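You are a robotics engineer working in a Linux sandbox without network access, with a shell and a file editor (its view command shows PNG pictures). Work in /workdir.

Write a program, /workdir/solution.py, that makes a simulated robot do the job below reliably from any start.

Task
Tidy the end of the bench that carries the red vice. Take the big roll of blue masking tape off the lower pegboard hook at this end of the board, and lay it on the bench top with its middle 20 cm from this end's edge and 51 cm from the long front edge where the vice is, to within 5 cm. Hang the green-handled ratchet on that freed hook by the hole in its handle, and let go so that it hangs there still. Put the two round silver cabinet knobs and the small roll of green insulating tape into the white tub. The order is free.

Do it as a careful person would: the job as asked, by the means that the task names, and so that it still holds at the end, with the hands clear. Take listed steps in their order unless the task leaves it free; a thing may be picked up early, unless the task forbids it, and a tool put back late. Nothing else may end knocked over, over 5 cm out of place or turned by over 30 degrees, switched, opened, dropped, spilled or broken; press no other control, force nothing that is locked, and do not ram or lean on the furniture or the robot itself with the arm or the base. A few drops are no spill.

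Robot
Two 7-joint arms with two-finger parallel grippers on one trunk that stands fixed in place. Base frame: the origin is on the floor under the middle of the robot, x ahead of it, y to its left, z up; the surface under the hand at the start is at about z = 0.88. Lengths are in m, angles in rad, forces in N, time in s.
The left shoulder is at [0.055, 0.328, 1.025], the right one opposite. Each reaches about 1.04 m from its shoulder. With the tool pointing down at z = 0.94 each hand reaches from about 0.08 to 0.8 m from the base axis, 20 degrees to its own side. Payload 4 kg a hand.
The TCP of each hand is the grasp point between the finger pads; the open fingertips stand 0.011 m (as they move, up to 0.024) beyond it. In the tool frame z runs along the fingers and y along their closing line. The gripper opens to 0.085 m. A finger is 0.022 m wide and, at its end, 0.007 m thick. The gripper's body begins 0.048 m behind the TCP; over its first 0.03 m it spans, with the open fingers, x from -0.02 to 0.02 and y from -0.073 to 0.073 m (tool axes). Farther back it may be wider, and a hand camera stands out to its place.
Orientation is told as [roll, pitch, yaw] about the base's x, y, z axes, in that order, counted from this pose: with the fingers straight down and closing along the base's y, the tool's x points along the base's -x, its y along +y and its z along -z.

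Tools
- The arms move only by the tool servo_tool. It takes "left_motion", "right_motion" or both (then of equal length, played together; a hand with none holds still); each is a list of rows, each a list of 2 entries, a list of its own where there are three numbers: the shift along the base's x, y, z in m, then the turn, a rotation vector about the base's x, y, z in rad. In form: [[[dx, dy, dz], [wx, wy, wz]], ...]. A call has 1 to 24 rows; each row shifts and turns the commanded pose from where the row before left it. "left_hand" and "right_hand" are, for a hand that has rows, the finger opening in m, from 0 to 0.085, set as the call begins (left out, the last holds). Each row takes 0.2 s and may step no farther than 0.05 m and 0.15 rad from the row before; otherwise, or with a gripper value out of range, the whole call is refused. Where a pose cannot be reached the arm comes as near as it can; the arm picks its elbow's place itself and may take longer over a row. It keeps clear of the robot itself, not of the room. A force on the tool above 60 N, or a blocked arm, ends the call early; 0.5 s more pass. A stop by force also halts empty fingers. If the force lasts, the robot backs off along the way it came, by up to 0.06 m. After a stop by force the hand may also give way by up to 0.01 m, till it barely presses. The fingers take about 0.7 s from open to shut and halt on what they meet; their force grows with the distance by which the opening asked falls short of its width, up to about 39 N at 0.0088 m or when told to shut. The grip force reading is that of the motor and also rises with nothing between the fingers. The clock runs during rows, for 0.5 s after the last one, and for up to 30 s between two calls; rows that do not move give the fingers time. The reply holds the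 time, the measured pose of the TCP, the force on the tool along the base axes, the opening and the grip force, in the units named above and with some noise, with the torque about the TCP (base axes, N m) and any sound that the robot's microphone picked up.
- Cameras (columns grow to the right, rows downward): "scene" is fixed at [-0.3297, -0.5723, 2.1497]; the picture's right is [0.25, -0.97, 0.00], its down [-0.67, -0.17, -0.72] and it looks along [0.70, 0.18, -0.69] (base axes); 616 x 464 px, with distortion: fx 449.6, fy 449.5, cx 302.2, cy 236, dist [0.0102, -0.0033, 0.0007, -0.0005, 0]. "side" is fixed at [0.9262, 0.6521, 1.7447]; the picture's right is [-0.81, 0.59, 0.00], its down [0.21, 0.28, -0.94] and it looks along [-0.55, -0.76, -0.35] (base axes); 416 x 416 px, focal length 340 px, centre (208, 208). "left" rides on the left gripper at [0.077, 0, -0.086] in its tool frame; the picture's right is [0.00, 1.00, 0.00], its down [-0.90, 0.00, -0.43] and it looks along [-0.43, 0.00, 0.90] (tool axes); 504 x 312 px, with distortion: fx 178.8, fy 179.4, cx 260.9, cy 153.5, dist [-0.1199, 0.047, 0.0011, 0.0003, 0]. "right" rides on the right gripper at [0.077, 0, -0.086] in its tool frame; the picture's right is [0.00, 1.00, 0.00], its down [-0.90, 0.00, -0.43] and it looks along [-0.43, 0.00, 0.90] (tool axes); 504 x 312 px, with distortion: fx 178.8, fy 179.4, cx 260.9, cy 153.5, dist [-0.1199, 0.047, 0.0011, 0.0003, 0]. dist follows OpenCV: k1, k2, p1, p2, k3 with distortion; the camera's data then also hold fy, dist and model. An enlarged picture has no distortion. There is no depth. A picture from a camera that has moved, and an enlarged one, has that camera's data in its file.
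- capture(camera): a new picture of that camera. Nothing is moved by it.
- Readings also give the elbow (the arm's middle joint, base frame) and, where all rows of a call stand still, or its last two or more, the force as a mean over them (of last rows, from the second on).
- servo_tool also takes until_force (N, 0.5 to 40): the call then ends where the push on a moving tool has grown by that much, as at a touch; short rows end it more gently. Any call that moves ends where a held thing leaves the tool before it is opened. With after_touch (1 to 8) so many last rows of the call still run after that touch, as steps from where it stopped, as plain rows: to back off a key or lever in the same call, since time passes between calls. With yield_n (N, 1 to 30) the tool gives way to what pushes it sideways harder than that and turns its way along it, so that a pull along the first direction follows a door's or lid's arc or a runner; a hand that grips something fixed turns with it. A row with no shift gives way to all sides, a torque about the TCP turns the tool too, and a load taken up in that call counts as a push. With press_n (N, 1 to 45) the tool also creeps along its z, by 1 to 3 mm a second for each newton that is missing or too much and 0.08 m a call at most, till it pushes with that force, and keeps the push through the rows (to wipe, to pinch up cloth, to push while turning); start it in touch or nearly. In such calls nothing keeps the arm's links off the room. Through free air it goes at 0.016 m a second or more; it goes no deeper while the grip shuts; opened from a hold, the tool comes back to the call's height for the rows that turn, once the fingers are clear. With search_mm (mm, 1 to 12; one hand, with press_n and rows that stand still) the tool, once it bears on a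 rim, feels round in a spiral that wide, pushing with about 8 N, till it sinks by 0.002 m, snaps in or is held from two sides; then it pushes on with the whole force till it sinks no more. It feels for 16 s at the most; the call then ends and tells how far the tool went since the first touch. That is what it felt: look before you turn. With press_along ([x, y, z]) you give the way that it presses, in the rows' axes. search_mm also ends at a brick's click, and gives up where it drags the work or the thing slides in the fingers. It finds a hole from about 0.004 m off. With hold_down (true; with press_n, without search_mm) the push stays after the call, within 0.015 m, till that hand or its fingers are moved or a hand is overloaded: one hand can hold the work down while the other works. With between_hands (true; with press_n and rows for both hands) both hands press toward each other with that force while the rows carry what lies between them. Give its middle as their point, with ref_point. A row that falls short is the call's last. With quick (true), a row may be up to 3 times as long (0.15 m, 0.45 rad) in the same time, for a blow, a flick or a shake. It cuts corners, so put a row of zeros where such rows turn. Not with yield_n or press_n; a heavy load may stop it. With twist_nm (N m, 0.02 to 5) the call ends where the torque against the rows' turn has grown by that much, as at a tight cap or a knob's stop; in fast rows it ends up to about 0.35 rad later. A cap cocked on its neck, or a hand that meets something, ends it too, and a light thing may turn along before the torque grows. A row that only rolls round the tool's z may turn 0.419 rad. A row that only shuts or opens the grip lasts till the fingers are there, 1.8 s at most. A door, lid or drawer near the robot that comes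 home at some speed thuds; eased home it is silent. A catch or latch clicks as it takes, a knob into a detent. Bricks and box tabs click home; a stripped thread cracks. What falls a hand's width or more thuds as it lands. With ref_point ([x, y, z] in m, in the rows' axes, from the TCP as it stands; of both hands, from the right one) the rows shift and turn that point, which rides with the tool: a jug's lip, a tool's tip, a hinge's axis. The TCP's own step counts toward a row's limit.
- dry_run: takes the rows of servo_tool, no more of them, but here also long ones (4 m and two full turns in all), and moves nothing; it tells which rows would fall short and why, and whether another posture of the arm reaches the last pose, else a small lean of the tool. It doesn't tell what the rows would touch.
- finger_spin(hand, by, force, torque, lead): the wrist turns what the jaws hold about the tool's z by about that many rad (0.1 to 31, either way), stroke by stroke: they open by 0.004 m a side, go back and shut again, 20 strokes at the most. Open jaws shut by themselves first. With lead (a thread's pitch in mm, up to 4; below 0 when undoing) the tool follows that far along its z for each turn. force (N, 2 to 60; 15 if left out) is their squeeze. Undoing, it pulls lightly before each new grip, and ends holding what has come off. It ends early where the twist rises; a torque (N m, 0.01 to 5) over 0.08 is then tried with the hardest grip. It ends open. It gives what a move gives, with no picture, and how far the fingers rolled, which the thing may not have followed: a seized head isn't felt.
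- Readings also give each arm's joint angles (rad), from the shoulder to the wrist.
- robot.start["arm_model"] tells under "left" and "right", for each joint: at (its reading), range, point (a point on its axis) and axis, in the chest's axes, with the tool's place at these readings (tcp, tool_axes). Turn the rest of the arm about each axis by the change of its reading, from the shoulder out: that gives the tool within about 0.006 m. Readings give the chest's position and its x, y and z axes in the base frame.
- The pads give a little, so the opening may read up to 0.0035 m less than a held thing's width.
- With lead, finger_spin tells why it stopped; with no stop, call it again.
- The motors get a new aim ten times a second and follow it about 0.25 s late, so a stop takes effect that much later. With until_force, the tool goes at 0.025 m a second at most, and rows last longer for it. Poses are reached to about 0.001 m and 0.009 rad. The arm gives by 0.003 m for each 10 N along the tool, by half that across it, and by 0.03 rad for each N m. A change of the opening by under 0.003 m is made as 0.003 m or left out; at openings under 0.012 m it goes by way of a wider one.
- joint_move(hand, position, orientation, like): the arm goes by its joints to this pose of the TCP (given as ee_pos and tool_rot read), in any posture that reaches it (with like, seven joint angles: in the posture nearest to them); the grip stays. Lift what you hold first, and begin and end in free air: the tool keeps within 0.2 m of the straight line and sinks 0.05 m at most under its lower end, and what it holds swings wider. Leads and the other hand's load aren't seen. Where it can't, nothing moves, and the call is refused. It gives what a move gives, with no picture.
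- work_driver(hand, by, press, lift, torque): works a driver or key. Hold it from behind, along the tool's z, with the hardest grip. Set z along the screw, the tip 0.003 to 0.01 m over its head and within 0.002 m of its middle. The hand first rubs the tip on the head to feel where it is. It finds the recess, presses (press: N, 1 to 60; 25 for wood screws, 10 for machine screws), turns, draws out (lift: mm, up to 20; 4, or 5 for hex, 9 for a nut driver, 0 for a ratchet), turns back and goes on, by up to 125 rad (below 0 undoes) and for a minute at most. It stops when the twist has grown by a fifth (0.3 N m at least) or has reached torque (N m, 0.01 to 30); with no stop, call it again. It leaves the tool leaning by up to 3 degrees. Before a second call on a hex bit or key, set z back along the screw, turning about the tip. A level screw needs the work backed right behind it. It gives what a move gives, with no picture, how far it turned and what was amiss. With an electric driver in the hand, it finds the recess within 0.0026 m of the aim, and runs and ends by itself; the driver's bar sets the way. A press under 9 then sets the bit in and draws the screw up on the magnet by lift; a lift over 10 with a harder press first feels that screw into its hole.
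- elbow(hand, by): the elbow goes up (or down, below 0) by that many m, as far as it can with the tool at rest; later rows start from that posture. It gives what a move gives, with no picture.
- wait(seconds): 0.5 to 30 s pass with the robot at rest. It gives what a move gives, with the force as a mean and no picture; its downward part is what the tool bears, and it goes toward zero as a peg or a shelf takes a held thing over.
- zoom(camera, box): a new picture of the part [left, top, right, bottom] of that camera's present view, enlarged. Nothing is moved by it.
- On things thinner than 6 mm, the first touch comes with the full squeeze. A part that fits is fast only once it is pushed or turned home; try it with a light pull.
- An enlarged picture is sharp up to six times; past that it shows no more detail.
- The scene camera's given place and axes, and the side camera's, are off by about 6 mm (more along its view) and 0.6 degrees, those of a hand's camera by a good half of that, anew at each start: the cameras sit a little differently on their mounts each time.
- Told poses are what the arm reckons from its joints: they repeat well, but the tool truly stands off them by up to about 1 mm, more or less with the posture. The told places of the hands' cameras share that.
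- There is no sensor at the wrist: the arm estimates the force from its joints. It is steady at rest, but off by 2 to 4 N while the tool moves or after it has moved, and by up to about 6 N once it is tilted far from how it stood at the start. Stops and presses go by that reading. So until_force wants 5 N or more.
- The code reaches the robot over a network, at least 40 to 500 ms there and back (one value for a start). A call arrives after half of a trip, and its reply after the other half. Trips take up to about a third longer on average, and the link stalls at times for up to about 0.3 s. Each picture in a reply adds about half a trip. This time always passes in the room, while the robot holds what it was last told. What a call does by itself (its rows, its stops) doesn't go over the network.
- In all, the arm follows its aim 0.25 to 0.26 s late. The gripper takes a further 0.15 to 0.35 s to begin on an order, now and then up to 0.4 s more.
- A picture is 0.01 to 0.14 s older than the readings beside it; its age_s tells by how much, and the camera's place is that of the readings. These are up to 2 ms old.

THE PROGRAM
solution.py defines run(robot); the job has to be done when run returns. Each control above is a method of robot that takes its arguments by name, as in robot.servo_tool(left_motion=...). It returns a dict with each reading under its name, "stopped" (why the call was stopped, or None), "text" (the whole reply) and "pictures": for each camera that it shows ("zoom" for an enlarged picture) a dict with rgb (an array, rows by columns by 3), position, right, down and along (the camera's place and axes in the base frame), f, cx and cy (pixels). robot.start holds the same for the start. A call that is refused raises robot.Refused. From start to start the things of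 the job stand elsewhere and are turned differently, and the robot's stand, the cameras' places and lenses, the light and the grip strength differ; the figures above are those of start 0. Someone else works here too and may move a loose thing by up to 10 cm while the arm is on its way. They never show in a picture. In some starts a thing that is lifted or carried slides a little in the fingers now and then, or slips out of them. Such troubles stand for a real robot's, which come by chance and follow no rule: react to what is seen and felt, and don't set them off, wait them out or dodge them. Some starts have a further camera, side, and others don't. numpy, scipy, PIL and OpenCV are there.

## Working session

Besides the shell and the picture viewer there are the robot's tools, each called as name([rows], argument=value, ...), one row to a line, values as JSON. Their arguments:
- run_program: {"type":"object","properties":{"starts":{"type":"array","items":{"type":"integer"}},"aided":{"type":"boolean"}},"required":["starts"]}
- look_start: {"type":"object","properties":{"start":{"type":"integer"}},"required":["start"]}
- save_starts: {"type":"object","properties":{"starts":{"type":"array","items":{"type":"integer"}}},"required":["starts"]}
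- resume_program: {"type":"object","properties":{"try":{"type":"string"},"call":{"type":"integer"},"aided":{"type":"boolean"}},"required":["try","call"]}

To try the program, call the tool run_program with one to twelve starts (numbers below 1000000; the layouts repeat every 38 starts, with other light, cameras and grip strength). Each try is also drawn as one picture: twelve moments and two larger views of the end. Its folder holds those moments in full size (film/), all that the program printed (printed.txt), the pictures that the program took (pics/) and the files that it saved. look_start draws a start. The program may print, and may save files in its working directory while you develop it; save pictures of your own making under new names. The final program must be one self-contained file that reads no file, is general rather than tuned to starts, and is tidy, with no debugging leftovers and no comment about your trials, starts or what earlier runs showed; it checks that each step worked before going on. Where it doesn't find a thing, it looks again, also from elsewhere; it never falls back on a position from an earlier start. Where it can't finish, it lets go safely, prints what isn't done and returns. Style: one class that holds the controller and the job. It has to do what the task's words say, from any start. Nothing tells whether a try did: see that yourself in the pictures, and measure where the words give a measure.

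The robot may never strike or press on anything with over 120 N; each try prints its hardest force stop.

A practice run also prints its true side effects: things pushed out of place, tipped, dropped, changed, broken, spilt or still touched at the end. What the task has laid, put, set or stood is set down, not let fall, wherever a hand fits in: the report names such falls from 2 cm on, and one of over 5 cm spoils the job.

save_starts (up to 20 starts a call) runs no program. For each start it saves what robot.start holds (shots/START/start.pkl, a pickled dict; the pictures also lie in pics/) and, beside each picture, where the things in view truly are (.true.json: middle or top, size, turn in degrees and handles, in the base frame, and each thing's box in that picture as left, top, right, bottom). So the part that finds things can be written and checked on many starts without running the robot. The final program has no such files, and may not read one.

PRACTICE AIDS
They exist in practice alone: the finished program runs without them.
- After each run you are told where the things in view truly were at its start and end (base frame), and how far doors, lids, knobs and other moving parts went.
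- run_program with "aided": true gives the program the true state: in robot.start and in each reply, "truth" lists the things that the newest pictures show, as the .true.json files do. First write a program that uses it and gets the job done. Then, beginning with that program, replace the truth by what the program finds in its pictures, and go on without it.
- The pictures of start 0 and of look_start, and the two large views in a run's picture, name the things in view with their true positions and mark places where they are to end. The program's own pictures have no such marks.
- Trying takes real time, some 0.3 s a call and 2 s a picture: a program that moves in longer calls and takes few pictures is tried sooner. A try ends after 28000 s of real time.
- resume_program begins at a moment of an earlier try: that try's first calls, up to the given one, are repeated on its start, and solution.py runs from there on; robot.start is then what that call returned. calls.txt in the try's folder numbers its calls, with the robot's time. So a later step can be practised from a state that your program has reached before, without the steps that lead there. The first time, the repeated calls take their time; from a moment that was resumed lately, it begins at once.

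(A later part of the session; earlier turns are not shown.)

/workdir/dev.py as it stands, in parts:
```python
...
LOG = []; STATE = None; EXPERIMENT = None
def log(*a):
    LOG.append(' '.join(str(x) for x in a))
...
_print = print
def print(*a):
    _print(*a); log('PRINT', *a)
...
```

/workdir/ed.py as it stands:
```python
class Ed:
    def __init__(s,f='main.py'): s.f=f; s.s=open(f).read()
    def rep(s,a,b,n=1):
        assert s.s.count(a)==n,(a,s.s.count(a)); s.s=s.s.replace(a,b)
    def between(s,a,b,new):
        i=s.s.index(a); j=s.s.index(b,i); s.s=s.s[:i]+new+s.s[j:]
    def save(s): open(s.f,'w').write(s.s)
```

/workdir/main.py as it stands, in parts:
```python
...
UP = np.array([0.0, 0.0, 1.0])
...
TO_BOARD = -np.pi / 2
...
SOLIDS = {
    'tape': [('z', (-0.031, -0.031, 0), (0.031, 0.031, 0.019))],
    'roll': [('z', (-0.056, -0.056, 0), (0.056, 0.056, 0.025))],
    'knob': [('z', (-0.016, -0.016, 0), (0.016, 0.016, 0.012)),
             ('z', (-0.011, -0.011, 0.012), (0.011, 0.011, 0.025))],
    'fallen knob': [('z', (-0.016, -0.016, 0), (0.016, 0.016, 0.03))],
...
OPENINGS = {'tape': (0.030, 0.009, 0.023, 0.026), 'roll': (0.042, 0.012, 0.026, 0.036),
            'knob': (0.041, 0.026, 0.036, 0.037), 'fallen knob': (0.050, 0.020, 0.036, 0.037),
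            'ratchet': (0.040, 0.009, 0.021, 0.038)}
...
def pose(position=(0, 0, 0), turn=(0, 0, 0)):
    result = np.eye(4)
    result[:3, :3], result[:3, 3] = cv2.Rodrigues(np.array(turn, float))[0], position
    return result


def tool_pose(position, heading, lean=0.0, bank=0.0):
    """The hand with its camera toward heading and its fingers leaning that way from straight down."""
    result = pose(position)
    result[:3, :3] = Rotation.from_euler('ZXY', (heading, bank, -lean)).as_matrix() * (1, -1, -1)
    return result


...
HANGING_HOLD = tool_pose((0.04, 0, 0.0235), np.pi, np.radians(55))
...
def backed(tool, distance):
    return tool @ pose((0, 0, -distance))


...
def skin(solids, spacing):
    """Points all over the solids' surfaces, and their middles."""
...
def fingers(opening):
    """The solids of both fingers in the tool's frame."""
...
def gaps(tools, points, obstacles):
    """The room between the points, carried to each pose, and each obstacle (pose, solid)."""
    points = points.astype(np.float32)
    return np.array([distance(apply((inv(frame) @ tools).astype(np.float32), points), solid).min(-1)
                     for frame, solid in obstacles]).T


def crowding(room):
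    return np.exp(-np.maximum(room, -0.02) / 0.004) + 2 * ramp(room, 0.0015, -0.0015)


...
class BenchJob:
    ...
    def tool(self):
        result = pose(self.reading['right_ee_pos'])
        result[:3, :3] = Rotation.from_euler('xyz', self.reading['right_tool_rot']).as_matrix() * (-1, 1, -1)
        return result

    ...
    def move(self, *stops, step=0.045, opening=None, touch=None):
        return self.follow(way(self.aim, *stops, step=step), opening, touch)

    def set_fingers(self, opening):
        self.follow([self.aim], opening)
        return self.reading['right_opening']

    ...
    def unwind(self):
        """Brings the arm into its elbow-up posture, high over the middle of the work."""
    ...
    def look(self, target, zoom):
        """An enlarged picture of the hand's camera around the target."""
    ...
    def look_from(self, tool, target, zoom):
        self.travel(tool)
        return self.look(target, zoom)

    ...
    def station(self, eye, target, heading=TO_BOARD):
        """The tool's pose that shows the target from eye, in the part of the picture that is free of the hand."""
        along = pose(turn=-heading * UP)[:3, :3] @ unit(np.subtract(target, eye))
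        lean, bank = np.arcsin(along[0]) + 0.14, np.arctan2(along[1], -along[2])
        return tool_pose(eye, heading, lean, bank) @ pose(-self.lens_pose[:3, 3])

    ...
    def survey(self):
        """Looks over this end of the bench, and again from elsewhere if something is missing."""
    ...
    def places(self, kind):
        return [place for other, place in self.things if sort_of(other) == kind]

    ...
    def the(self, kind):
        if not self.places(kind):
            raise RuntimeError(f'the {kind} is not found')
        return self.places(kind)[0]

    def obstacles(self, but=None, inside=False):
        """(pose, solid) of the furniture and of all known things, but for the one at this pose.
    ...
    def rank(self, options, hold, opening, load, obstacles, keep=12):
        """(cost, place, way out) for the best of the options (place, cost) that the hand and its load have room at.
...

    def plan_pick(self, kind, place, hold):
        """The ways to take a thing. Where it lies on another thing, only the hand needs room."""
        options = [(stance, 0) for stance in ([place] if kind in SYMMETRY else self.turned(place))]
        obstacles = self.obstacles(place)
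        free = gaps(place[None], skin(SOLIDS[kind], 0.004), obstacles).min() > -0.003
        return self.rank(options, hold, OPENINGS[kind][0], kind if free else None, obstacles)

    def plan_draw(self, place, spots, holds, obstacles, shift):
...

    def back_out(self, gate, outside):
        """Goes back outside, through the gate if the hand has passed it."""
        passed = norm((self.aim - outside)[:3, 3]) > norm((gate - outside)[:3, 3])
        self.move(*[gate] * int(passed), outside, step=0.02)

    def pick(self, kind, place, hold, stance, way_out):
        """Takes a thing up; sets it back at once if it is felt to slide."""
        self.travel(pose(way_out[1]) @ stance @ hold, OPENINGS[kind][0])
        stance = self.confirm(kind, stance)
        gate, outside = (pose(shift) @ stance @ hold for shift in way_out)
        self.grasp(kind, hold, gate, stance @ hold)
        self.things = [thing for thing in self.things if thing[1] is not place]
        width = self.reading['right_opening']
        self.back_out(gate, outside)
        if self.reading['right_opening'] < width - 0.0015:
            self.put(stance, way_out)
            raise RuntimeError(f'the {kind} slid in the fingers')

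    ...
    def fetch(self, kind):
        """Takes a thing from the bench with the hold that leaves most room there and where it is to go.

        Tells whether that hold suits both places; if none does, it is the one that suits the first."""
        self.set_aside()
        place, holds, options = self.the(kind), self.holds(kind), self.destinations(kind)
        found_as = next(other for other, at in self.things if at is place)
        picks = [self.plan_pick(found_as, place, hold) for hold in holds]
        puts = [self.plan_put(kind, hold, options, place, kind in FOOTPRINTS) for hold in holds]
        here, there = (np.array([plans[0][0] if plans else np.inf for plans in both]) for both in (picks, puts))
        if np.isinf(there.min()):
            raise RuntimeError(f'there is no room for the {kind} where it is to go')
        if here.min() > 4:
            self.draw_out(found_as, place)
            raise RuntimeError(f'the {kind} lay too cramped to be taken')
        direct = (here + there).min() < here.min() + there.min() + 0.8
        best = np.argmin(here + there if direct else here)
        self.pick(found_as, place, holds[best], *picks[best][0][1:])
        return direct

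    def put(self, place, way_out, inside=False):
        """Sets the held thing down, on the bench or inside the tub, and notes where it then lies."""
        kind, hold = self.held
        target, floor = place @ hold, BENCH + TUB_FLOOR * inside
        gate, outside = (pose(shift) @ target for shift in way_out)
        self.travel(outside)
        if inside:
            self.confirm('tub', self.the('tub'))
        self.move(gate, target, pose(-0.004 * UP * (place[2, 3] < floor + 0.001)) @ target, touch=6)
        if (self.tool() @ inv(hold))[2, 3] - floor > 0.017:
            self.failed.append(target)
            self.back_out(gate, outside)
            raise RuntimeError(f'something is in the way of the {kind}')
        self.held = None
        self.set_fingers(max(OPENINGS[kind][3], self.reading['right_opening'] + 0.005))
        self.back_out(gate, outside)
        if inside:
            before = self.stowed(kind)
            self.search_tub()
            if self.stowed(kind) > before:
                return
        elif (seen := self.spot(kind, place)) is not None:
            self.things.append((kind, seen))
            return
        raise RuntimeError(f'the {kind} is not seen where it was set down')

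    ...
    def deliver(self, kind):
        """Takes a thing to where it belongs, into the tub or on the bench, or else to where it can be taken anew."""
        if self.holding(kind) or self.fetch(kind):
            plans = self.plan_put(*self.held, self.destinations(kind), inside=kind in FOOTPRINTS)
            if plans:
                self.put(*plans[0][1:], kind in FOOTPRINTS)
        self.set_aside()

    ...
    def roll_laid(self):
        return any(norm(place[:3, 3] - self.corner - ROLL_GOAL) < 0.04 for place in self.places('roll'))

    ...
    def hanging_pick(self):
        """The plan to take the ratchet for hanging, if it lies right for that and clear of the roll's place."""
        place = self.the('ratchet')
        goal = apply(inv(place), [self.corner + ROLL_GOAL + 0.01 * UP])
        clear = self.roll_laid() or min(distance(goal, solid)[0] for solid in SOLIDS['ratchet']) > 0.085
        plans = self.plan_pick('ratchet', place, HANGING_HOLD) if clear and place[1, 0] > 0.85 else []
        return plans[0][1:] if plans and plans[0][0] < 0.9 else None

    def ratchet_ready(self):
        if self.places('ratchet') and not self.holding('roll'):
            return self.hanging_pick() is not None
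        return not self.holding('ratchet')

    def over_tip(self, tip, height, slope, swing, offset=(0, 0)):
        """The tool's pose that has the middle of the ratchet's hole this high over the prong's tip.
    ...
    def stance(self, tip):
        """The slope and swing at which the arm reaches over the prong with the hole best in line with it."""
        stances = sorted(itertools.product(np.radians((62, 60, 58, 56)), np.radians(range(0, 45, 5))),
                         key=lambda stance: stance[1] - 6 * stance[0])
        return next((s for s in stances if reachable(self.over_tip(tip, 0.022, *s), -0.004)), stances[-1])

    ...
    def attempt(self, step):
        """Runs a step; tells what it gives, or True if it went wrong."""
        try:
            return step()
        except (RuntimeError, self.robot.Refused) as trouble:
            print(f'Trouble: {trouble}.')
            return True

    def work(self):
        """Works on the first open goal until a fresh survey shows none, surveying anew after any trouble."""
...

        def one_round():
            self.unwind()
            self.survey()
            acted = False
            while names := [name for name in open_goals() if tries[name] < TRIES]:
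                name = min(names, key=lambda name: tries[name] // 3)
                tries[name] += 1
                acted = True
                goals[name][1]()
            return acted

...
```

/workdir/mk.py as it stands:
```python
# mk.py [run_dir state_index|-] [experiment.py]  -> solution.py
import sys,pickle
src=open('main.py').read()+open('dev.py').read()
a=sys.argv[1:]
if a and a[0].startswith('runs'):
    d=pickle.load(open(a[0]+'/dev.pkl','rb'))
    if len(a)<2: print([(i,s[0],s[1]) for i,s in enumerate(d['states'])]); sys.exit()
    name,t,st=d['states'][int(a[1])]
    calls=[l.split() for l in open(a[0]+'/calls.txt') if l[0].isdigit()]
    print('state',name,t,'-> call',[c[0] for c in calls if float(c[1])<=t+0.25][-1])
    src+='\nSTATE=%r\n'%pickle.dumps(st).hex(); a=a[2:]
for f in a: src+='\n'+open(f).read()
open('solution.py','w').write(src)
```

View /workdir/runs/071_start239/film.png

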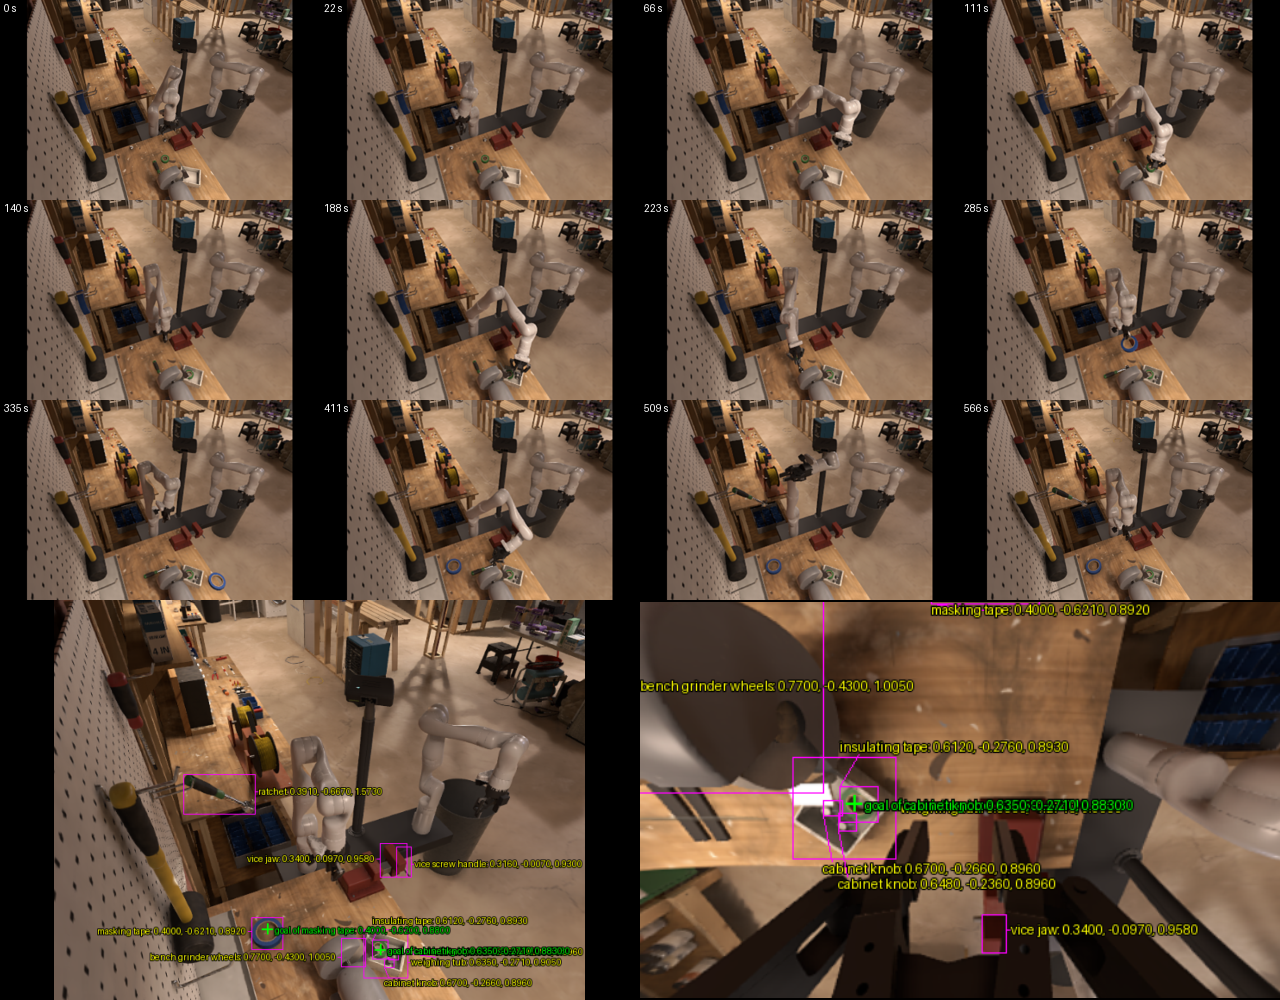

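```bash
cd /workdir && python3 - <<'E'
from ed import Ed
e=Ed('main.py')
e.between("    def back_out(self, gate, outside):","    def pick(self, kind",'''    def before(self, gate, end):
        """The gate as a stop on the way to the end, unless the hand has passed it."""
        return [gate] if norm((self.aim - end)[:3, 3]) > norm((gate - end)[:3, 3]) else []

    def back_out(self, gate, outside):
        self.move(*self.before(gate, outside), outside, step=0.02)

''')
e.rep('''        """Sets the held thing down, on the bench or inside the tub, and notes where it then lies."""
''','''        """Sets the held thing down, on the bench or inside the tub, and notes where it then lies.

        A thing that has sagged in the fingers touches early; a firmer push lays it flat."""
''')
e.rep('''        self.move(gate, target, pose(-0.004 * UP * (place[2, 3] < floor + 0.001)) @ target, touch=6)
        if (self.tool() @ inv(hold))[2, 3] - floor > 0.017:
''','''        end = pose(-0.004 * UP * (place[2, 3] < floor + 0.001)) @ target
        for touch in (6, 14):
            self.move(*self.before(gate, target), target, end, touch=touch)
            if (self.tool() @ inv(hold))[2, 3] - floor < 0.017:
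                break
        else:
''')
e.rep('''        def one_round():
            self.unwind()
''','''        def one_round():
            self.attempt(self.set_aside)
            self.unwind()
''')
e.rep('''        obstacles = self.obstacles(place)
        free = gaps(place[None], skin(SOLIDS[kind], 0.004), obstacles).min() > -0.003
        return self.rank(options, hold, OPENINGS[kind][0], kind if free else None, obstacles)
''','''        free = self.room_around(kind, place).min() > -0.003
        return self.rank(options, hold, OPENINGS[kind][0], kind if free else None, self.obstacles(place))
''')
e.rep('''    def plan_pick(self, kind, place, hold):
''','''    def room_around(self, kind, place):
        return gaps(place[None], skin(SOLIDS[kind], 0.004), self.obstacles(place))

    def plan_pick(self, kind, place, hold):
''')
e.rep("if here.min() > 4:","if here.min() > 3.5 + crowding(self.room_around(found_as, place)).sum():")
e.save()
E
awk 'length>120' main.py; python3 mk.py runs/071_start239 | cut -c1-700; grep -n "" runs/071_start239/calls.txt | sed -n 95,110p | cut -c1-120
```

```text
[(0, 'draw_tub ', 32.8), (1, 'deliver tape', 65.9), (2, 'pick tape', 65.9), (3, 'put ', 105.5), (4, 'deliver knob', 122.1), (5, 'pick knob', 122.1), (6, 'put ', 142.0), (7, 'deliver knob', 161.2), (8, 'pick knob', 161.2), (9, 'put ', 181.6), (10, 'deliver ratchet', 199.3), (11, 'pick ratchet', 199.3), (12, 'put ', 223.2), (13, 'unhook_roll ', 247.2), (14, 'deliver roll', 270.7), (15, 'put ', 270.7), (16, 'deliver roll', 351.0), (17, 'pick roll', 351.0), (18, 'put ', 377.1), (19, 'hang_ratchet ', 392.6), (20, 'pick ratchet', 399.2), (21, 'hang_ratchet ', 445.2), (22, 'pick ratchet', 458.8), (23, 'thread ', 471.2), (24, 'end', 566.3)]
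95:95 296.0 s zoom
96:96 298.2 s servo_tool
97:97 298.4 s zoom
98:98 301.5 s servo_tool
99:99 301.7 s zoom
100:100 304.0 s servo_tool
101:101 304.2 s zoom
102:102 307.0 s servo_tool
103:103 307.3 s zoom
104:104 309.1 s servo_tool
105:105 309.4 s zoom
106:106 311.6 s servo_tool
107:107 311.8 s zoom
108:108 314.3 s servo_tool
109:109 317.6 s servo_tool
110:110 320.1 s joint_move
```

```bash
cd /workdir && cat > e_sag.py <<'E'
def EXPERIMENT(j):
    j.aim=j.tool(); print('w',j.reading['right_opening'])
    v=j.look(j.tool()[:3,3]+(0,-0.03,-0.02),1)
    j.deliver('roll'); print([(k,p[:2,3].round(3)) for k,p in j.things], j.roll_laid())
    for l in LOG: _print(l[:150]) if l.startswith('  mv') else 0
E
python3 mk.py runs/071_start239 15 e_sag.py; awk '$2>=275 && $2<=285' runs/071_start239/calls.txt
```

```text
state put  270.7 -> call 86
87 275.4 s servo_tool
88 279.9 s servo_tool
89 281.6 s servo_tool
90 284.0 s servo_tool
```

resume_program(try="071_start239", call=89)

```text
start 239: the program ran to its end; ended at 292 s after 6 calls; force stops 0; side effects: masking tape is still touched; picture: runs/072_start239/film.png
truly, at the start (base frame, m): masking tape middle [0.402, -0.794, 1.591], turned -11.0 degrees; ratchet middle [0.517, -0.468, 0.896], turned 0.0 degrees; bottom right pegboard hook top [0.402, -0.761, 1.629], turned 180.0 degrees; insulating tape middle [0.433, -0.383, 0.889], turned -94.0 degrees; weighing tub inside top [0.632, -0.284, 0.883], turned -125.0 degrees; cabinet knob middle [0.234, -0.591, 0.892], turned -148.0 degrees; cabinet knob middle [0.272, -0.312, 0.892], turned 105.0 degrees; vice jaw middle [0.34, -0.097, 0.958], slid to 0.0 (shut 0.0, open 0.064); weighing tub middle [0.632, -0.284, 0.905], turned -125.0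 degrees; vice screw handle middle [0.316, -0.007, 0.93], turned to 0.0 degrees (shut 0.0, open 3840.0); bench grinder wheels middle [0.77, -0.43, 1.005], turned to 0.0 degrees (shut 0.0, open 180.0)
truly, at the end (base frame, m): masking tape middle [0.398, -0.586, 0.968], turned -74.0 degrees; ratchet middle [0.504, -0.48, 0.896], turned 90.0 degrees; bottom right pegboard hook top [0.402, -0.761, 1.629], turned 180.0 degrees; insulating tape middle [0.612, -0.276, 0.893], turned -88.0 degrees; weighing tub inside top [0.635, -0.271, 0.883], turned -134.0 degrees; cabinet knob middle [0.67, -0.266, 0.896], turned -95.0 degrees; cabinet knob middle [0.648, -0.236, 0.896], turned -108.0 degrees; vice screw handle middle [0.316, -0.007, 0.93], turned to 0.0 degrees (shut 0.0, open 3840.0); weighing tub middle [0.635, -0.271, 0.905], turned -134.0 degrees; bench grinder wheels middle [0.77, -0.43, 1.005], turned to 0.0 degrees (shut 0.0, open 180.0)
truly, parts that move: vice jaw slides from 0 (shut) to 64 (open) mm: 0 at the start, 0 to 0 on the way, 0 at the end; vice screw handle turns from 0 (shut) to 3840 (open) degrees: 0 at the start, 0 to 0 on the way, 0 at the end; bench grinder wheels turns from 0 (shut) to 180 (open) degrees: 0 at the start, 0 to 0 on the way, 0 at the end; bench grinder switch turns from -7 (shut) to 7 (open) degrees: -7 at the start, -7 to -7 on the way, -7 at the end
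w 0.016
                                                                                                                 ~~~~~~~~~~~~~~~~~~~~^^^^^^^^^^
  File "solution.py", line 1025, in deliver
    self.put(*plans[0][1:], kind in FOOTPRINTS)
    ~~~~~~~~^^^^^^^^^^^^^^^^^^^^^^^^^^^^^^^^^^^
  File "solution.py", line 1350, in f
    self.snap(n + ' ' + ' '.join(x for x in a if isinstance(x, str))); n == 'put' and a[2:] == (True,) and log('AIM', ((inv(self.the('tub')) @ a[0])[:3, 3] * 1000).round()); return getattr(BenchJob, n)(self, *a)
                                                                                                                                                                                     ~~~~~~~~~~~~~~~~~~~~^^^^^^^^^^
  File "solution.py", line 995, in put
    raise RuntimeError(f'something is in the way of the {kind}')
RuntimeError: something is in the way of the roll
```

```bash
cd /workdir && cut -c1-150 runs/072_start239/log.txt | head; grep -n "" runs/071_start239/log.txt | sed -n 89,95p | cut -c1-130; ls runs/072_start239 runs/072_start239/pics runs/072_start239/film
```

```text
PRINT w 0.016
STEP deliver roll t 281.6
STEP put  t 281.6
  mv t=284.6 (0.3520 -0.5816 1.0040) hlb [-90.0, 20.0, 0.0] err [-0.  -0.3  0.5] w 0.016 F [-0.3, 0.6, -2.1] q [-0.2, 0.1, 0.3, 2.0, 0.3, 0.9, -1.3] e
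  mv t=289.1 (0.3527 -0.6101 0.9274) hlb [-90.0, 20.0, 0.0] err [ 0.7  5.4 21.9] w 0.016 F [-0.4, -1.3, -0.8] q [-0.3, 0.3, 0.3, 2.1, 0.3, 0.7, -1.2] 
  mv t=290.4 (0.3522 -0.6105 0.9273) hlb [-90.0, 20.0, 1.0] err [ 0.2  5.  21.8] w 0.016 F [-0.4, -0.8, -0.8] q [-0.3, 0.3, 0.3, 2.1, 0.3, 0.6, -1.2] 
  mv t=292.3 (0.3518 -0.5801 1.0034) hlb [-90.0, 20.0, -0.0] err [-0.2  1.2 -0.1] w 0.016 F [-0.1, -1.5, -1.9] q [-0.2, 0.1, 0.3, 2.0, 0.3, 0.9, -1.3]
PRINT                                                                                                                  ~~~~~~~~~~~~~~~~~~~~^^^^^^^^^^
  File "solution.py", line 1025, in deliver
    self.put(*plans[0][1:], kind in FOOTPRINTS)
89:  mv t=264.4 (0.3563 -0.7773 1.5874) hlb [-90.0, 110.0, -0.0] err [1.3 0.2 1.9] w 0.0182 F [0.5, -1.3, 5.0] q [-0.2, 0.0, 0.3, 
90:  mv t=270.7 (0.3509 -0.6602 1.6248) hlb [-90.0, 110.0, 0.0] err [-0.1  0.3  0.8] w 0.0182 F [-2.4, -1.7, 2.3] q [-0.0, -0.0, 0
91:STEP deliver roll t 270.7
92:STEP put  t 270.7
93:  mv t=275.4 (0.3523 -0.5812 1.0049) hlb [-91.0, 20.0, -0.0] err [0.3 0.1 1.4] w 0.0176 F [-0.4, -1.1, -1.5] q [-0.2, 0.1, 0.3,
94:  mv t=279.9 (0.3521 -0.6093 0.9275) hlb [-90.0, 20.0, 0.0] err [ 0.1  6.2 22. ] w 0.016 F [-1.2, -0.6, 0.7] q [-0.3, 0.3, 0.3,
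95:  mv t=281.6 (0.3522 -0.5810 1.0031) hlb [-90.0, 20.0, -0.0] err [ 0.2  0.3 -0.4] w 0.016 F [0.4, -0.5, -2.2] q [-0.2, 0.1, 0.3
runs/072_start239:
calls.txt
dev.pkl
film
film.png
log.txt
pics
printed.txt
solution.py

runs/072_start239/film:
00_0s.png
01_15s.png
02_52s.png
03_66s.png
04_102s.png
05_117s.png
06_148s.png
07_173s.png
08_199s.png
09_223s.png
10_271s.png
11_292s.png

runs/072_start239/pics:
114_right.json
114_right.png
115_zoom.json
115_zoom.png
```

View /workdir/runs/072_start239/film.png

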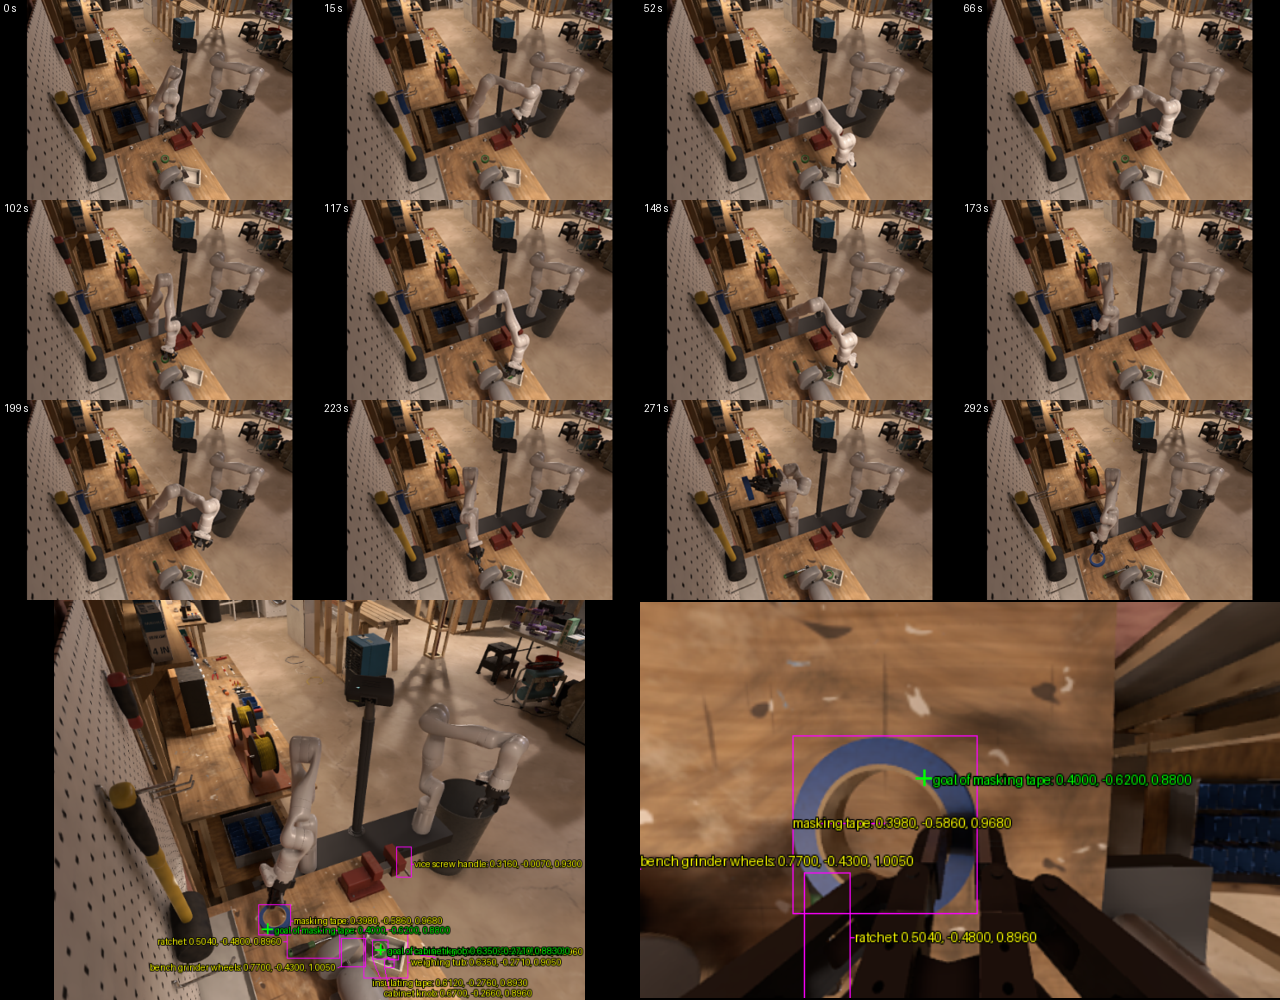

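```bash
cd /workdir && python3 - <<'E'
from ed import Ed
e=Ed('main.py')
e.rep('''        A thing that has sagged in the fingers touches early; a firmer push lays it flat."""
''','''        An early touch is felt for again, as the thing may only have slid down in the fingers."""
''')
e.rep('''        for touch in (6, 14):
''','''        for touch, slack in ((6, 0.017), (9, 0.017 if inside else 0.026)):
''')
e.rep("[2, 3] - floor < 0.017:","[2, 3] - floor < slack:")
e.save()
E
python3 mk.py runs/071_start239 15 e_sag.py
```

```text
state put  270.7 -> call 86
```

resume_program(try="071_start239", call=89)

```text
start 239: the program ran to its end; ended at 294 s after 8 calls; force stops 0; side effects: none; picture: runs/073_start239/film.png
truly, at the start (base frame, m): masking tape middle [0.402, -0.794, 1.591], turned -11.0 degrees; ratchet middle [0.517, -0.468, 0.896], turned 0.0 degrees; bottom right pegboard hook top [0.402, -0.761, 1.629], turned 180.0 degrees; insulating tape middle [0.433, -0.383, 0.889], turned -94.0 degrees; weighing tub inside top [0.632, -0.284, 0.883], turned -125.0 degrees; cabinet knob middle [0.234, -0.591, 0.892], turned -148.0 degrees; cabinet knob middle [0.272, -0.312, 0.892], turned 105.0 degrees; vice jaw middle [0.34, -0.097, 0.958], slid to 0.0 (shut 0.0, open 0.064); weighing tub middle [0.632, -0.284, 0.905], turned -125.0 degrees; vice screw handle middle [0.316, -0.007, 0.93], turned to 0.0 degrees (shut 0.0, open 3840.0); bench grinder wheels middle [0.77, -0.43, 1.005], turned to 0.0 degrees (shut 0.0, open 180.0)
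truly, at the end (base frame, m): 
truly, parts that move: vice jaw slides from 0 (shut) to 64 (open) mm: 0 at the start, 0 to 0 on the way, 0 at the end; vice screw handle turns from 0 (shut) to 3840 (open) degrees: 0 at the start, 0 to 0 on the way, 0 at the end; bench grinder wheels turns from 0 (shut) to 180 (open) degrees: 0 at the start, 0 to 0 on the way, 0 at the end
w 0.016
[('tub', array([ 0.635, -0.271])), ('ratchet', array([ 0.503, -0.48 ])), ('roll', array([ 0.397, -0.617]))] True
  mv t=284.5 (0.3520 -0.5816 1.0040) hlb [-90.0, 20.0, 0.0] err [-0.  -0.3  0.5] w 0.016 F [0.0, 0.6, -1.8] q [-0.2, 0.1, 0.3, 2.0, 0.3, 0.9, -1.3] el
  mv t=289.0 (0.3527 -0.6098 0.9274) hlb [-90.0, 20.0, 0.0] err [ 0.7  5.7 21.9] w 0.016 F [-0.5, -1.4, -0.6] q [-0.3, 0.3, 0.3, 2.1, 0.3, 0.7, -1.2] 
  mv t=290.3 (0.3529 -0.6103 0.9273) hlb [-90.0, 20.0, 0.0] err [ 0.9  5.2 21.8] w 0.016 F [0.1, -1.8, -1.2] q [-0.3, 0.3, 0.3, 2.1, 0.3, 0.7, -1.2] e
  mv t=291.8 (0.3519 -0.6099 0.9274) hlb [-90.0, 20.0, 0.0] err [-1.   0.4  0.1] w 0.0365 F [0.0, -1.5, -1.2] q [-0.3, 0.3, 0.3, 2.1, 0.3, 0.7, -1.2] 
  mv t=293.6 (0.3516 -0.5799 1.0030) hlb [-90.0, 20.0, -0.0] err [-0.4  1.4 -0.5] w 0.0365 F [-0.3, -1.3, -0.7] q [-0.2, 0.1, 0.3, 2.0, 0.3, 0.9, -1.3
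```

```bash
cd /workdir; cp main.py main_v9.py; python3 - <<'E'
import glob,re,collections
R=collections.defaultdict(list); n=0
for d in sorted(glob.glob('runs/0[5-9]*_start*')):
    r=int(d[5:8])
    if r not in (51,52,53,54,57,63,64,65,66,71): continue
    L=open(d+'/log.txt').read().split('\n'); n+=1; mv=''
    for l in L:
        if l.startswith('  mv'): mv=l
        m=re.search(r'the (\w+) slipped',l)
        if m: R[m[1]].append(round(float(re.search(r'\((.*?)\)',mv)[1].split()[2])-0.88,2))
print(n,'runs')
for k,v in R.items(): print(k,len(v),sorted(v))
E
```

```text
100 runs
knob 26 [0.09, 0.09, 0.09, 0.09, 0.09, 0.09, 0.1, 0.1, 0.1, 0.1, 0.11, 0.12, 0.12, 0.12, 0.12, 0.12, 0.13, 0.13, 0.13, 0.13, 0.13, 0.14, 0.14, 0.18, 0.18, 0.21]
ratchet 29 [0.05, 0.05, 0.07, 0.07, 0.07, 0.07, 0.08, 0.08, 0.08, 0.08, 0.08, 0.08, 0.09, 0.09, 0.09, 0.09, 0.11, 0.11, 0.12, 0.12, 0.13, 0.13, 0.21, 0.29, 0.3, 0.3, 0.39, 0.69, 0.73]
tape 7 [0.09, 0.1, 0.1, 0.13, 0.13, 0.19, 0.26]
roll 3 [0.05, 0.09, 0.3]
```

```bash
cd /workdir && cat > e_drop.py <<'E'
def EXPERIMENT(j):
    def sv():
        j.unwind(); j.survey()
    sv()
    for h in (0.3,0.45,0.6,0.35,0.7):
        for _ in range(4):
            try:
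                if j.ratchet_ready() and j.places('ratchet'):
                    plan=j.hanging_pick(); j.unwind(); j.pick('ratchet',j.the('ratchet'),HANGING_HOLD,*plan); break
                j.deliver('ratchet')
            except RuntimeError as e:
                log('TROUBLE',e); j.attempt(j.set_aside); sv()
        else:
            print('stuck'); return
        a=j.aim[:3,3]; b=j.corner+(0.2,-0.42,0.72); f=(h-0.08)/0.64
        j.move(tool_pose(a+(b-a)*f,TO_BOARD,np.radians(55+45*f)))
        j.held=None; j.set_fingers(0.04); j.robot.wait(seconds=1.5); n=len(LOG); sv()
        sc=[l for l in LOG[n:] if l.startswith('SCORES')][-1].split('ratchet')[1].split(']')[0]
        if not j.places('ratchet'): print(h,'not found',sc); return
        p=j.the('ratchet'); v=j.look_from(j.station(p[:3,3]+(-0.03,0.02,0.3),p[:3,3]),p[:3,3],2); v['drop']=h
        print(h,sc,(p[:2,3]-j.corner[:2]).round(2))
E
python3 mk.py e_drop.py
```

```text
(no output)
```

run_program(starts=[7,13,21,28])

```text
start 7: the program ran to its end; ended at 558 s after 241 calls; force stops 0; side effects: ratchet was dropped, not set down; picture: runs/074_start7/film.png
truly, at the start (base frame, m): masking tape middle [0.402, -0.794, 1.591], turned -11.0 degrees; ratchet middle [0.583, -0.575, 0.896], turned 91.0 degrees; bottom right pegboard hook top [0.402, -0.761, 1.629], turned 180.0 degrees; insulating tape middle [0.616, -0.202, 0.889], turned -65.0 degrees; weighing tub inside top [0.477, -0.194, 0.883], turned -93.0 degrees; cabinet knob middle [0.364, -0.557, 0.892], turned -2.0 degrees; cabinet knob middle [0.383, -0.405, 0.892], turned -102.0 degrees; weighing tub middle [0.477, -0.194, 0.905], turned -93.0 degrees; vice jaw middle [0.34, -0.097, 0.958], slid to 0.0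 (shut 0.0, open 0.064); vice screw handle middle [0.316, -0.007, 0.93], turned to 0.0 degrees (shut 0.0, open 3840.0); bench grinder wheels middle [0.77, -0.43, 1.005], turned to 0.0 degrees (shut 0.0, open 180.0)
truly, at the end (base frame, m): masking tape middle [0.402, -0.794, 1.591], turned -11.0 degrees; ratchet middle [0.405, -0.728, 0.896], turned 90.0 degrees; bottom right pegboard hook top [0.402, -0.761, 1.629], turned 180.0 degrees; insulating tape middle [0.616, -0.202, 0.889], turned -65.0 degrees; weighing tub inside top [0.477, -0.194, 0.883], turned -93.0 degrees; cabinet knob middle [0.364, -0.557, 0.892], turned -2.0 degrees; cabinet knob middle [0.383, -0.405, 0.892], turned -102.0 degrees; vice screw handle middle [0.316, -0.007, 0.93], turned to 0.0 degrees (shut 0.0, open 3840.0)
truly, parts that move: vice jaw slides from 0 (shut) to 64 (open) mm: 0 at the start, 0 to 0 on the way, 0 at the end; vice screw handle turns from 0 (shut) to 3840 (open) degrees: 0 at the start, 0 to 0 on the way, 0 at the end; bench grinder wheels turns from 0 (shut) to 180 (open) degrees: 0 at the start, 0 to 0 on the way, 0 at the end; bench grinder switch turns from -7 (shut) to 7 (open) degrees: -7 at the start, -7 to -7 on the way, -7 at the end
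0.3 [1.05, 0.62 [ 0.27 -0.44]
0.45 [1.09, 0.63 [ 0.25 -0.48]
0.6 [1.07, 0.64 [ 0.22 -0.56]
0.35 [1.05, 0.6 [ 0.26 -0.45]
0.7 [0.86, 0.46 [ 0.2  -0.62]

start 13: the program ran to its end; ended at 574 s after 241 calls; force stops 0; side effects: ratchet was dropped, not set down; picture: runs/074_start13/film.png
truly, at the start (base frame, m): masking tape middle [0.402, -0.794, 1.591], turned -11.0 degrees; ratchet middle [0.528, -0.601, 0.896], turned 107.0 degrees; bottom right pegboard hook top [0.402, -0.761, 1.629], turned 180.0 degrees; insulating tape middle [0.296, -0.399, 0.889], turned -68.0 degrees; weighing tub inside top [0.51, -0.427, 0.883], turned 0.0 degrees; cabinet knob middle [0.571, -0.319, 0.892], turned 4.0 degrees; cabinet knob middle [0.335, -0.57, 0.892], turned -85.0 degrees; weighing tub middle [0.51, -0.427, 0.905], turned 0.0 degrees; vice jaw middle [0.34, -0.097, 0.958], slid to 0.0 (shut 0.0, open 0.064); vice screw handle middle [0.316, -0.007, 0.93], turned to 0.0 degrees (shut 0.0, open 3840.0); bench grinder wheels middle [0.77, -0.43, 1.005], turned to 0.0 degrees (shut 0.0, open 180.0)
truly, at the end (base frame, m): masking tape middle [0.402, -0.794, 1.591], turned -11.0 degrees; ratchet middle [0.404, -0.72, 0.896], turned 91.0 degrees; bottom right pegboard hook top [0.402, -0.761, 1.629], turned 180.0 degrees; insulating tape middle [0.296, -0.399, 0.889], turned -68.0 degrees; weighing tub inside top [0.51, -0.427, 0.883], turned 0.0 degrees; cabinet knob middle [0.571, -0.319, 0.892], turned 4.0 degrees; cabinet knob middle [0.335, -0.57, 0.892], turned -85.0 degrees; weighing tub middle [0.51, -0.427, 0.905], turned 0.0 degrees; vice screw handle middle [0.316, -0.007, 0.93], turned to 0.0 degrees (shut 0.0,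 open 3840.0); bench grinder wheels middle [0.77, -0.43, 1.005], turned to 0.0 degrees (shut 0.0, open 180.0)
truly, parts that move: vice jaw slides from 0 (shut) to 64 (open) mm: 0 at the start, 0 to 0 on the way, 0 at the end; vice screw handle turns from 0 (shut) to 3840 (open) degrees: 0 at the start, 0 to 0 on the way, 0 at the end; bench grinder wheels turns from 0 (shut) to 180 (open) degrees: 0 at the start, 0 to 0 on the way, 0 at the end; bench grinder switch turns from -7 (shut) to 7 (open) degrees: -7 at the start, -7 to -7 on the way, -7 at the end
0.3 [1.02, 0.55 [ 0.27 -0.51]
0.45 [1.06, 0.63 [ 0.24 -0.55]
0.6 [1.02, 0.63 [ 0.22 -0.58]
0.35 [1.06, 0.62 [ 0.26 -0.52]
0.7 [0.83, 0.49 [ 0.2  -0.61]

start 21: the program ran to its end; ended at 596 s after 271 calls; force stops 0; side effects: ratchet was dropped, not set down; picture: runs/074_start21/film.png
truly, at the start (base frame, m): masking tape middle [0.402, -0.794, 1.591], turned -11.0 degrees; ratchet middle [0.462, -0.505, 0.896], turned 22.0 degrees; bottom right pegboard hook top [0.402, -0.761, 1.629], turned 180.0 degrees; insulating tape middle [0.494, -0.165, 0.889], turned -46.0 degrees; weighing tub inside top [0.48, -0.358, 0.883], turned -27.0 degrees; cabinet knob middle [0.25, -0.402, 0.892], turned -26.0 degrees; cabinet knob middle [0.234, -0.581, 0.892], turned -162.0 degrees; weighing tub middle [0.48, -0.358, 0.905], turned -27.0 degrees; vice jaw middle [0.34, -0.097, 0.958], slid to 0.0 (shut 0.0, open 0.064); vice screw handle middle [0.316, -0.007, 0.93], turned to 0.0 degrees (shut 0.0, open 3840.0); bench grinder wheels middle [0.77, -0.43, 1.005], turned to 0.0 degrees (shut 0.0, open 180.0)
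truly, at the end (base frame, m): masking tape middle [0.402, -0.794, 1.591], turned -11.0 degrees; ratchet middle [0.47, -0.62, 0.896], turned 91.0 degrees; bottom right pegboard hook top [0.402, -0.761, 1.629], turned 180.0 degrees; insulating tape middle [0.494, -0.165, 0.889], turned -46.0 degrees; weighing tub inside top [0.48, -0.358, 0.883], turned -27.0 degrees; cabinet knob middle [0.25, -0.402, 0.892], turned -26.0 degrees; cabinet knob middle [0.234, -0.581, 0.892], turned -162.0 degrees; vice screw handle middle [0.316, -0.007, 0.93], turned to 0.0 degrees (shut 0.0, open 3840.0); weighing tub middle [0.48, -0.358, 0.905], turned -27.0 degrees; bench grinder wheels middle [0.77, -0.43, 1.005], turned to 0.0 degrees (shut 0.0, open 180.0)
truly, parts that move: vice jaw slides from 0 (shut) to 64 (open) mm: 0 at the start, 0 to 0 on the way, 0 at the end; vice screw handle turns from 0 (shut) to 3840 (open) degrees: 0 at the start, 0 to 0 on the way, 0 at the end; bench grinder wheels turns from 0 (shut) to 180 (open) degrees: 0 at the start, 0 to 0 on the way, 0 at the end; bench grinder switch turns from -7 (shut) to 7 (open) degrees: -7 at the start, -7 to -7 on the way, -7 at the end
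0.3 [1.07, 0.57 [ 0.27 -0.51]
0.45 [1.06, 0.61 [ 0.25 -0.54]
0.6 [1.04, 0.63 [ 0.22 -0.57]
0.35 [1.07, 0.61 [ 0.26 -0.52]
Traceback (most recent call last):
  File "solution.py", line 1363, in run
    try: (EXPERIMENT or Dev.work)(job)
         ~~~~~~~~~~~~~~~~~~~~~~~~^^^^^
  File "solution.py", line 1382, in EXPERIMENT
    j.move(tool_pose(a+(b-a)*f,TO_BOARD,np.radians(55+45*f)))
    ~~~~~~^^^^^^^^^^^^^^^^^^^^^^^^^^^^^^^^^^^^^^^^^^^^^^^^^^^
  File "solution.py", line 400, in move
    return self.follow(way(self.aim, *stops, step=step), opening, touch)
           ~~~~~~~~~~~^^^^^^^^^^^^^^^^^^^^^^^^^^^^^^^^^^^^^^^^^^^^^^^^^^
  File "solution.py", line 1302, in follow
    try: return super().follow(poses, opening, touch)
                ~~~~~~~~~~~~~~^^^^^^^^^^^^^^^^^^^^^^^
  File "solution.py", line 392, in follow
    raise RuntimeError(f'the {kind} slipped from the fingers')
RuntimeError: the ratchet slipped from the fingers

start 28: the program ran to its end; ended at 650 s after 269 calls; force stops 0; side effects: ratchet was dropped, not set down; picture: runs/074_start28/film.png
truly, at the start (base frame, m): masking tape middle [0.402, -0.794, 1.591], turned -11.0 degrees; ratchet middle [0.37, -0.518, 0.896], turned 0.0 degrees; bottom right pegboard hook top [0.402, -0.761, 1.629], turned 180.0 degrees; insulating tape middle [0.558, -0.161, 0.889], turned -79.0 degrees; weighing tub inside top [0.529, -0.307, 0.883], turned 108.0 degrees; cabinet knob middle [0.511, -0.545, 0.892], turned 0.0 degrees; cabinet knob middle [0.42, -0.463, 0.892], turned -168.0 degrees; weighing tub middle [0.529, -0.307, 0.905], turned 108.0 degrees; vice jaw middle [0.34, -0.097, 0.958], slid to 0.0 (shut 0.0, open 0.064); vice screw handle middle [0.316, -0.007, 0.93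], turned to 0.0 degrees (shut 0.0, open 3840.0); bench grinder wheels middle [0.77, -0.43, 1.005], turned to 0.0 degrees (shut 0.0, open 180.0)
truly, at the end (base frame, m): masking tape middle [0.402, -0.794, 1.591], turned -11.0 degrees; ratchet middle [0.399, -0.718, 0.896], turned 90.0 degrees; bottom right pegboard hook top [0.402, -0.761, 1.629], turned 180.0 degrees; insulating tape middle [0.558, -0.161, 0.889], turned -79.0 degrees; weighing tub inside top [0.529, -0.307, 0.883], turned 108.0 degrees; cabinet knob middle [0.511, -0.545, 0.892], turned 0.0 degrees; cabinet knob middle [0.42, -0.463, 0.892], turned -168.0 degrees; vice screw handle middle [0.316, -0.007, 0.93], turned to 0.0 degrees (shut 0.0, open 3840.0); weighing tub middle [0.529, -0.307, 0.905], turned 108.0 degrees; bench grinder wheels middle [0.77, -0.43, 1.005], turned to 0.0 degrees (shut 0.0, open 180.0)
truly, parts that move: vice jaw slides from 0 (shut) to 64 (open) mm: 0 at the start, 0 to 0 on the way, 0 at the end; vice screw handle turns from 0 (shut) to 3840 (open) degrees: 0 at the start, 0 to 0 on the way, 0 at the end; bench grinder wheels turns from 0 (shut) to 180 (open) degrees: 0 at the start, 0 to 0 on the way, 0 at the end; bench grinder switch turns from -7 (shut) to 7 (open) degrees: -7 at the start, -7 to -7 on the way, -7 at the end
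0.3 [1.08, 0.65 [ 0.13 -0.44]
0.45 [1.12, 0.64 [ 0.15 -0.48]
0.6 [1.08, 0.64 [ 0.18 -0.56]
0.35 [1.08, 0.61 [ 0.14 -0.45]
0.7 [0.86, 0.47 [ 0.2  -0.61]
```

```bash
cd /workdir; cat > e_drop2.py <<'E'
def EXPERIMENT(j):
    mode=int(abs(j.reading['right_ee_pos'][0]*1e4)+abs(j.reading['left_ee_pos'][1]*1e4)+j.lens['f']*10)%4
    fp=j.find_prong; done=[]
    def drop():
        done.append(1); print('drop mode',mode,j.aim[:3,3].round(2)); j.held=None; j.set_fingers(0.04); j.robot.wait(seconds=1); raise RuntimeError('forced drop')
    def f():
        if done: return fp()
        if mode==0:
            a=j.aim[:3,3]; b=j.corner+(0.2,-0.42,0.72); j.move(tool_pose(a+(b-a)*0.8,TO_BOARD,np.radians(90))); drop()
        tip=fp()
        if mode==2: j.move(backed(j.over_tip(tip,0.022,*j.stance(tip)),0.04))
        if mode==3: j.move(pose((-0.04,0.03,-0.03))@j.aim)
        drop()
    j.find_prong=f; j.work()
E
python3 mk.py e_drop2.py
```

```text
(no output)
```

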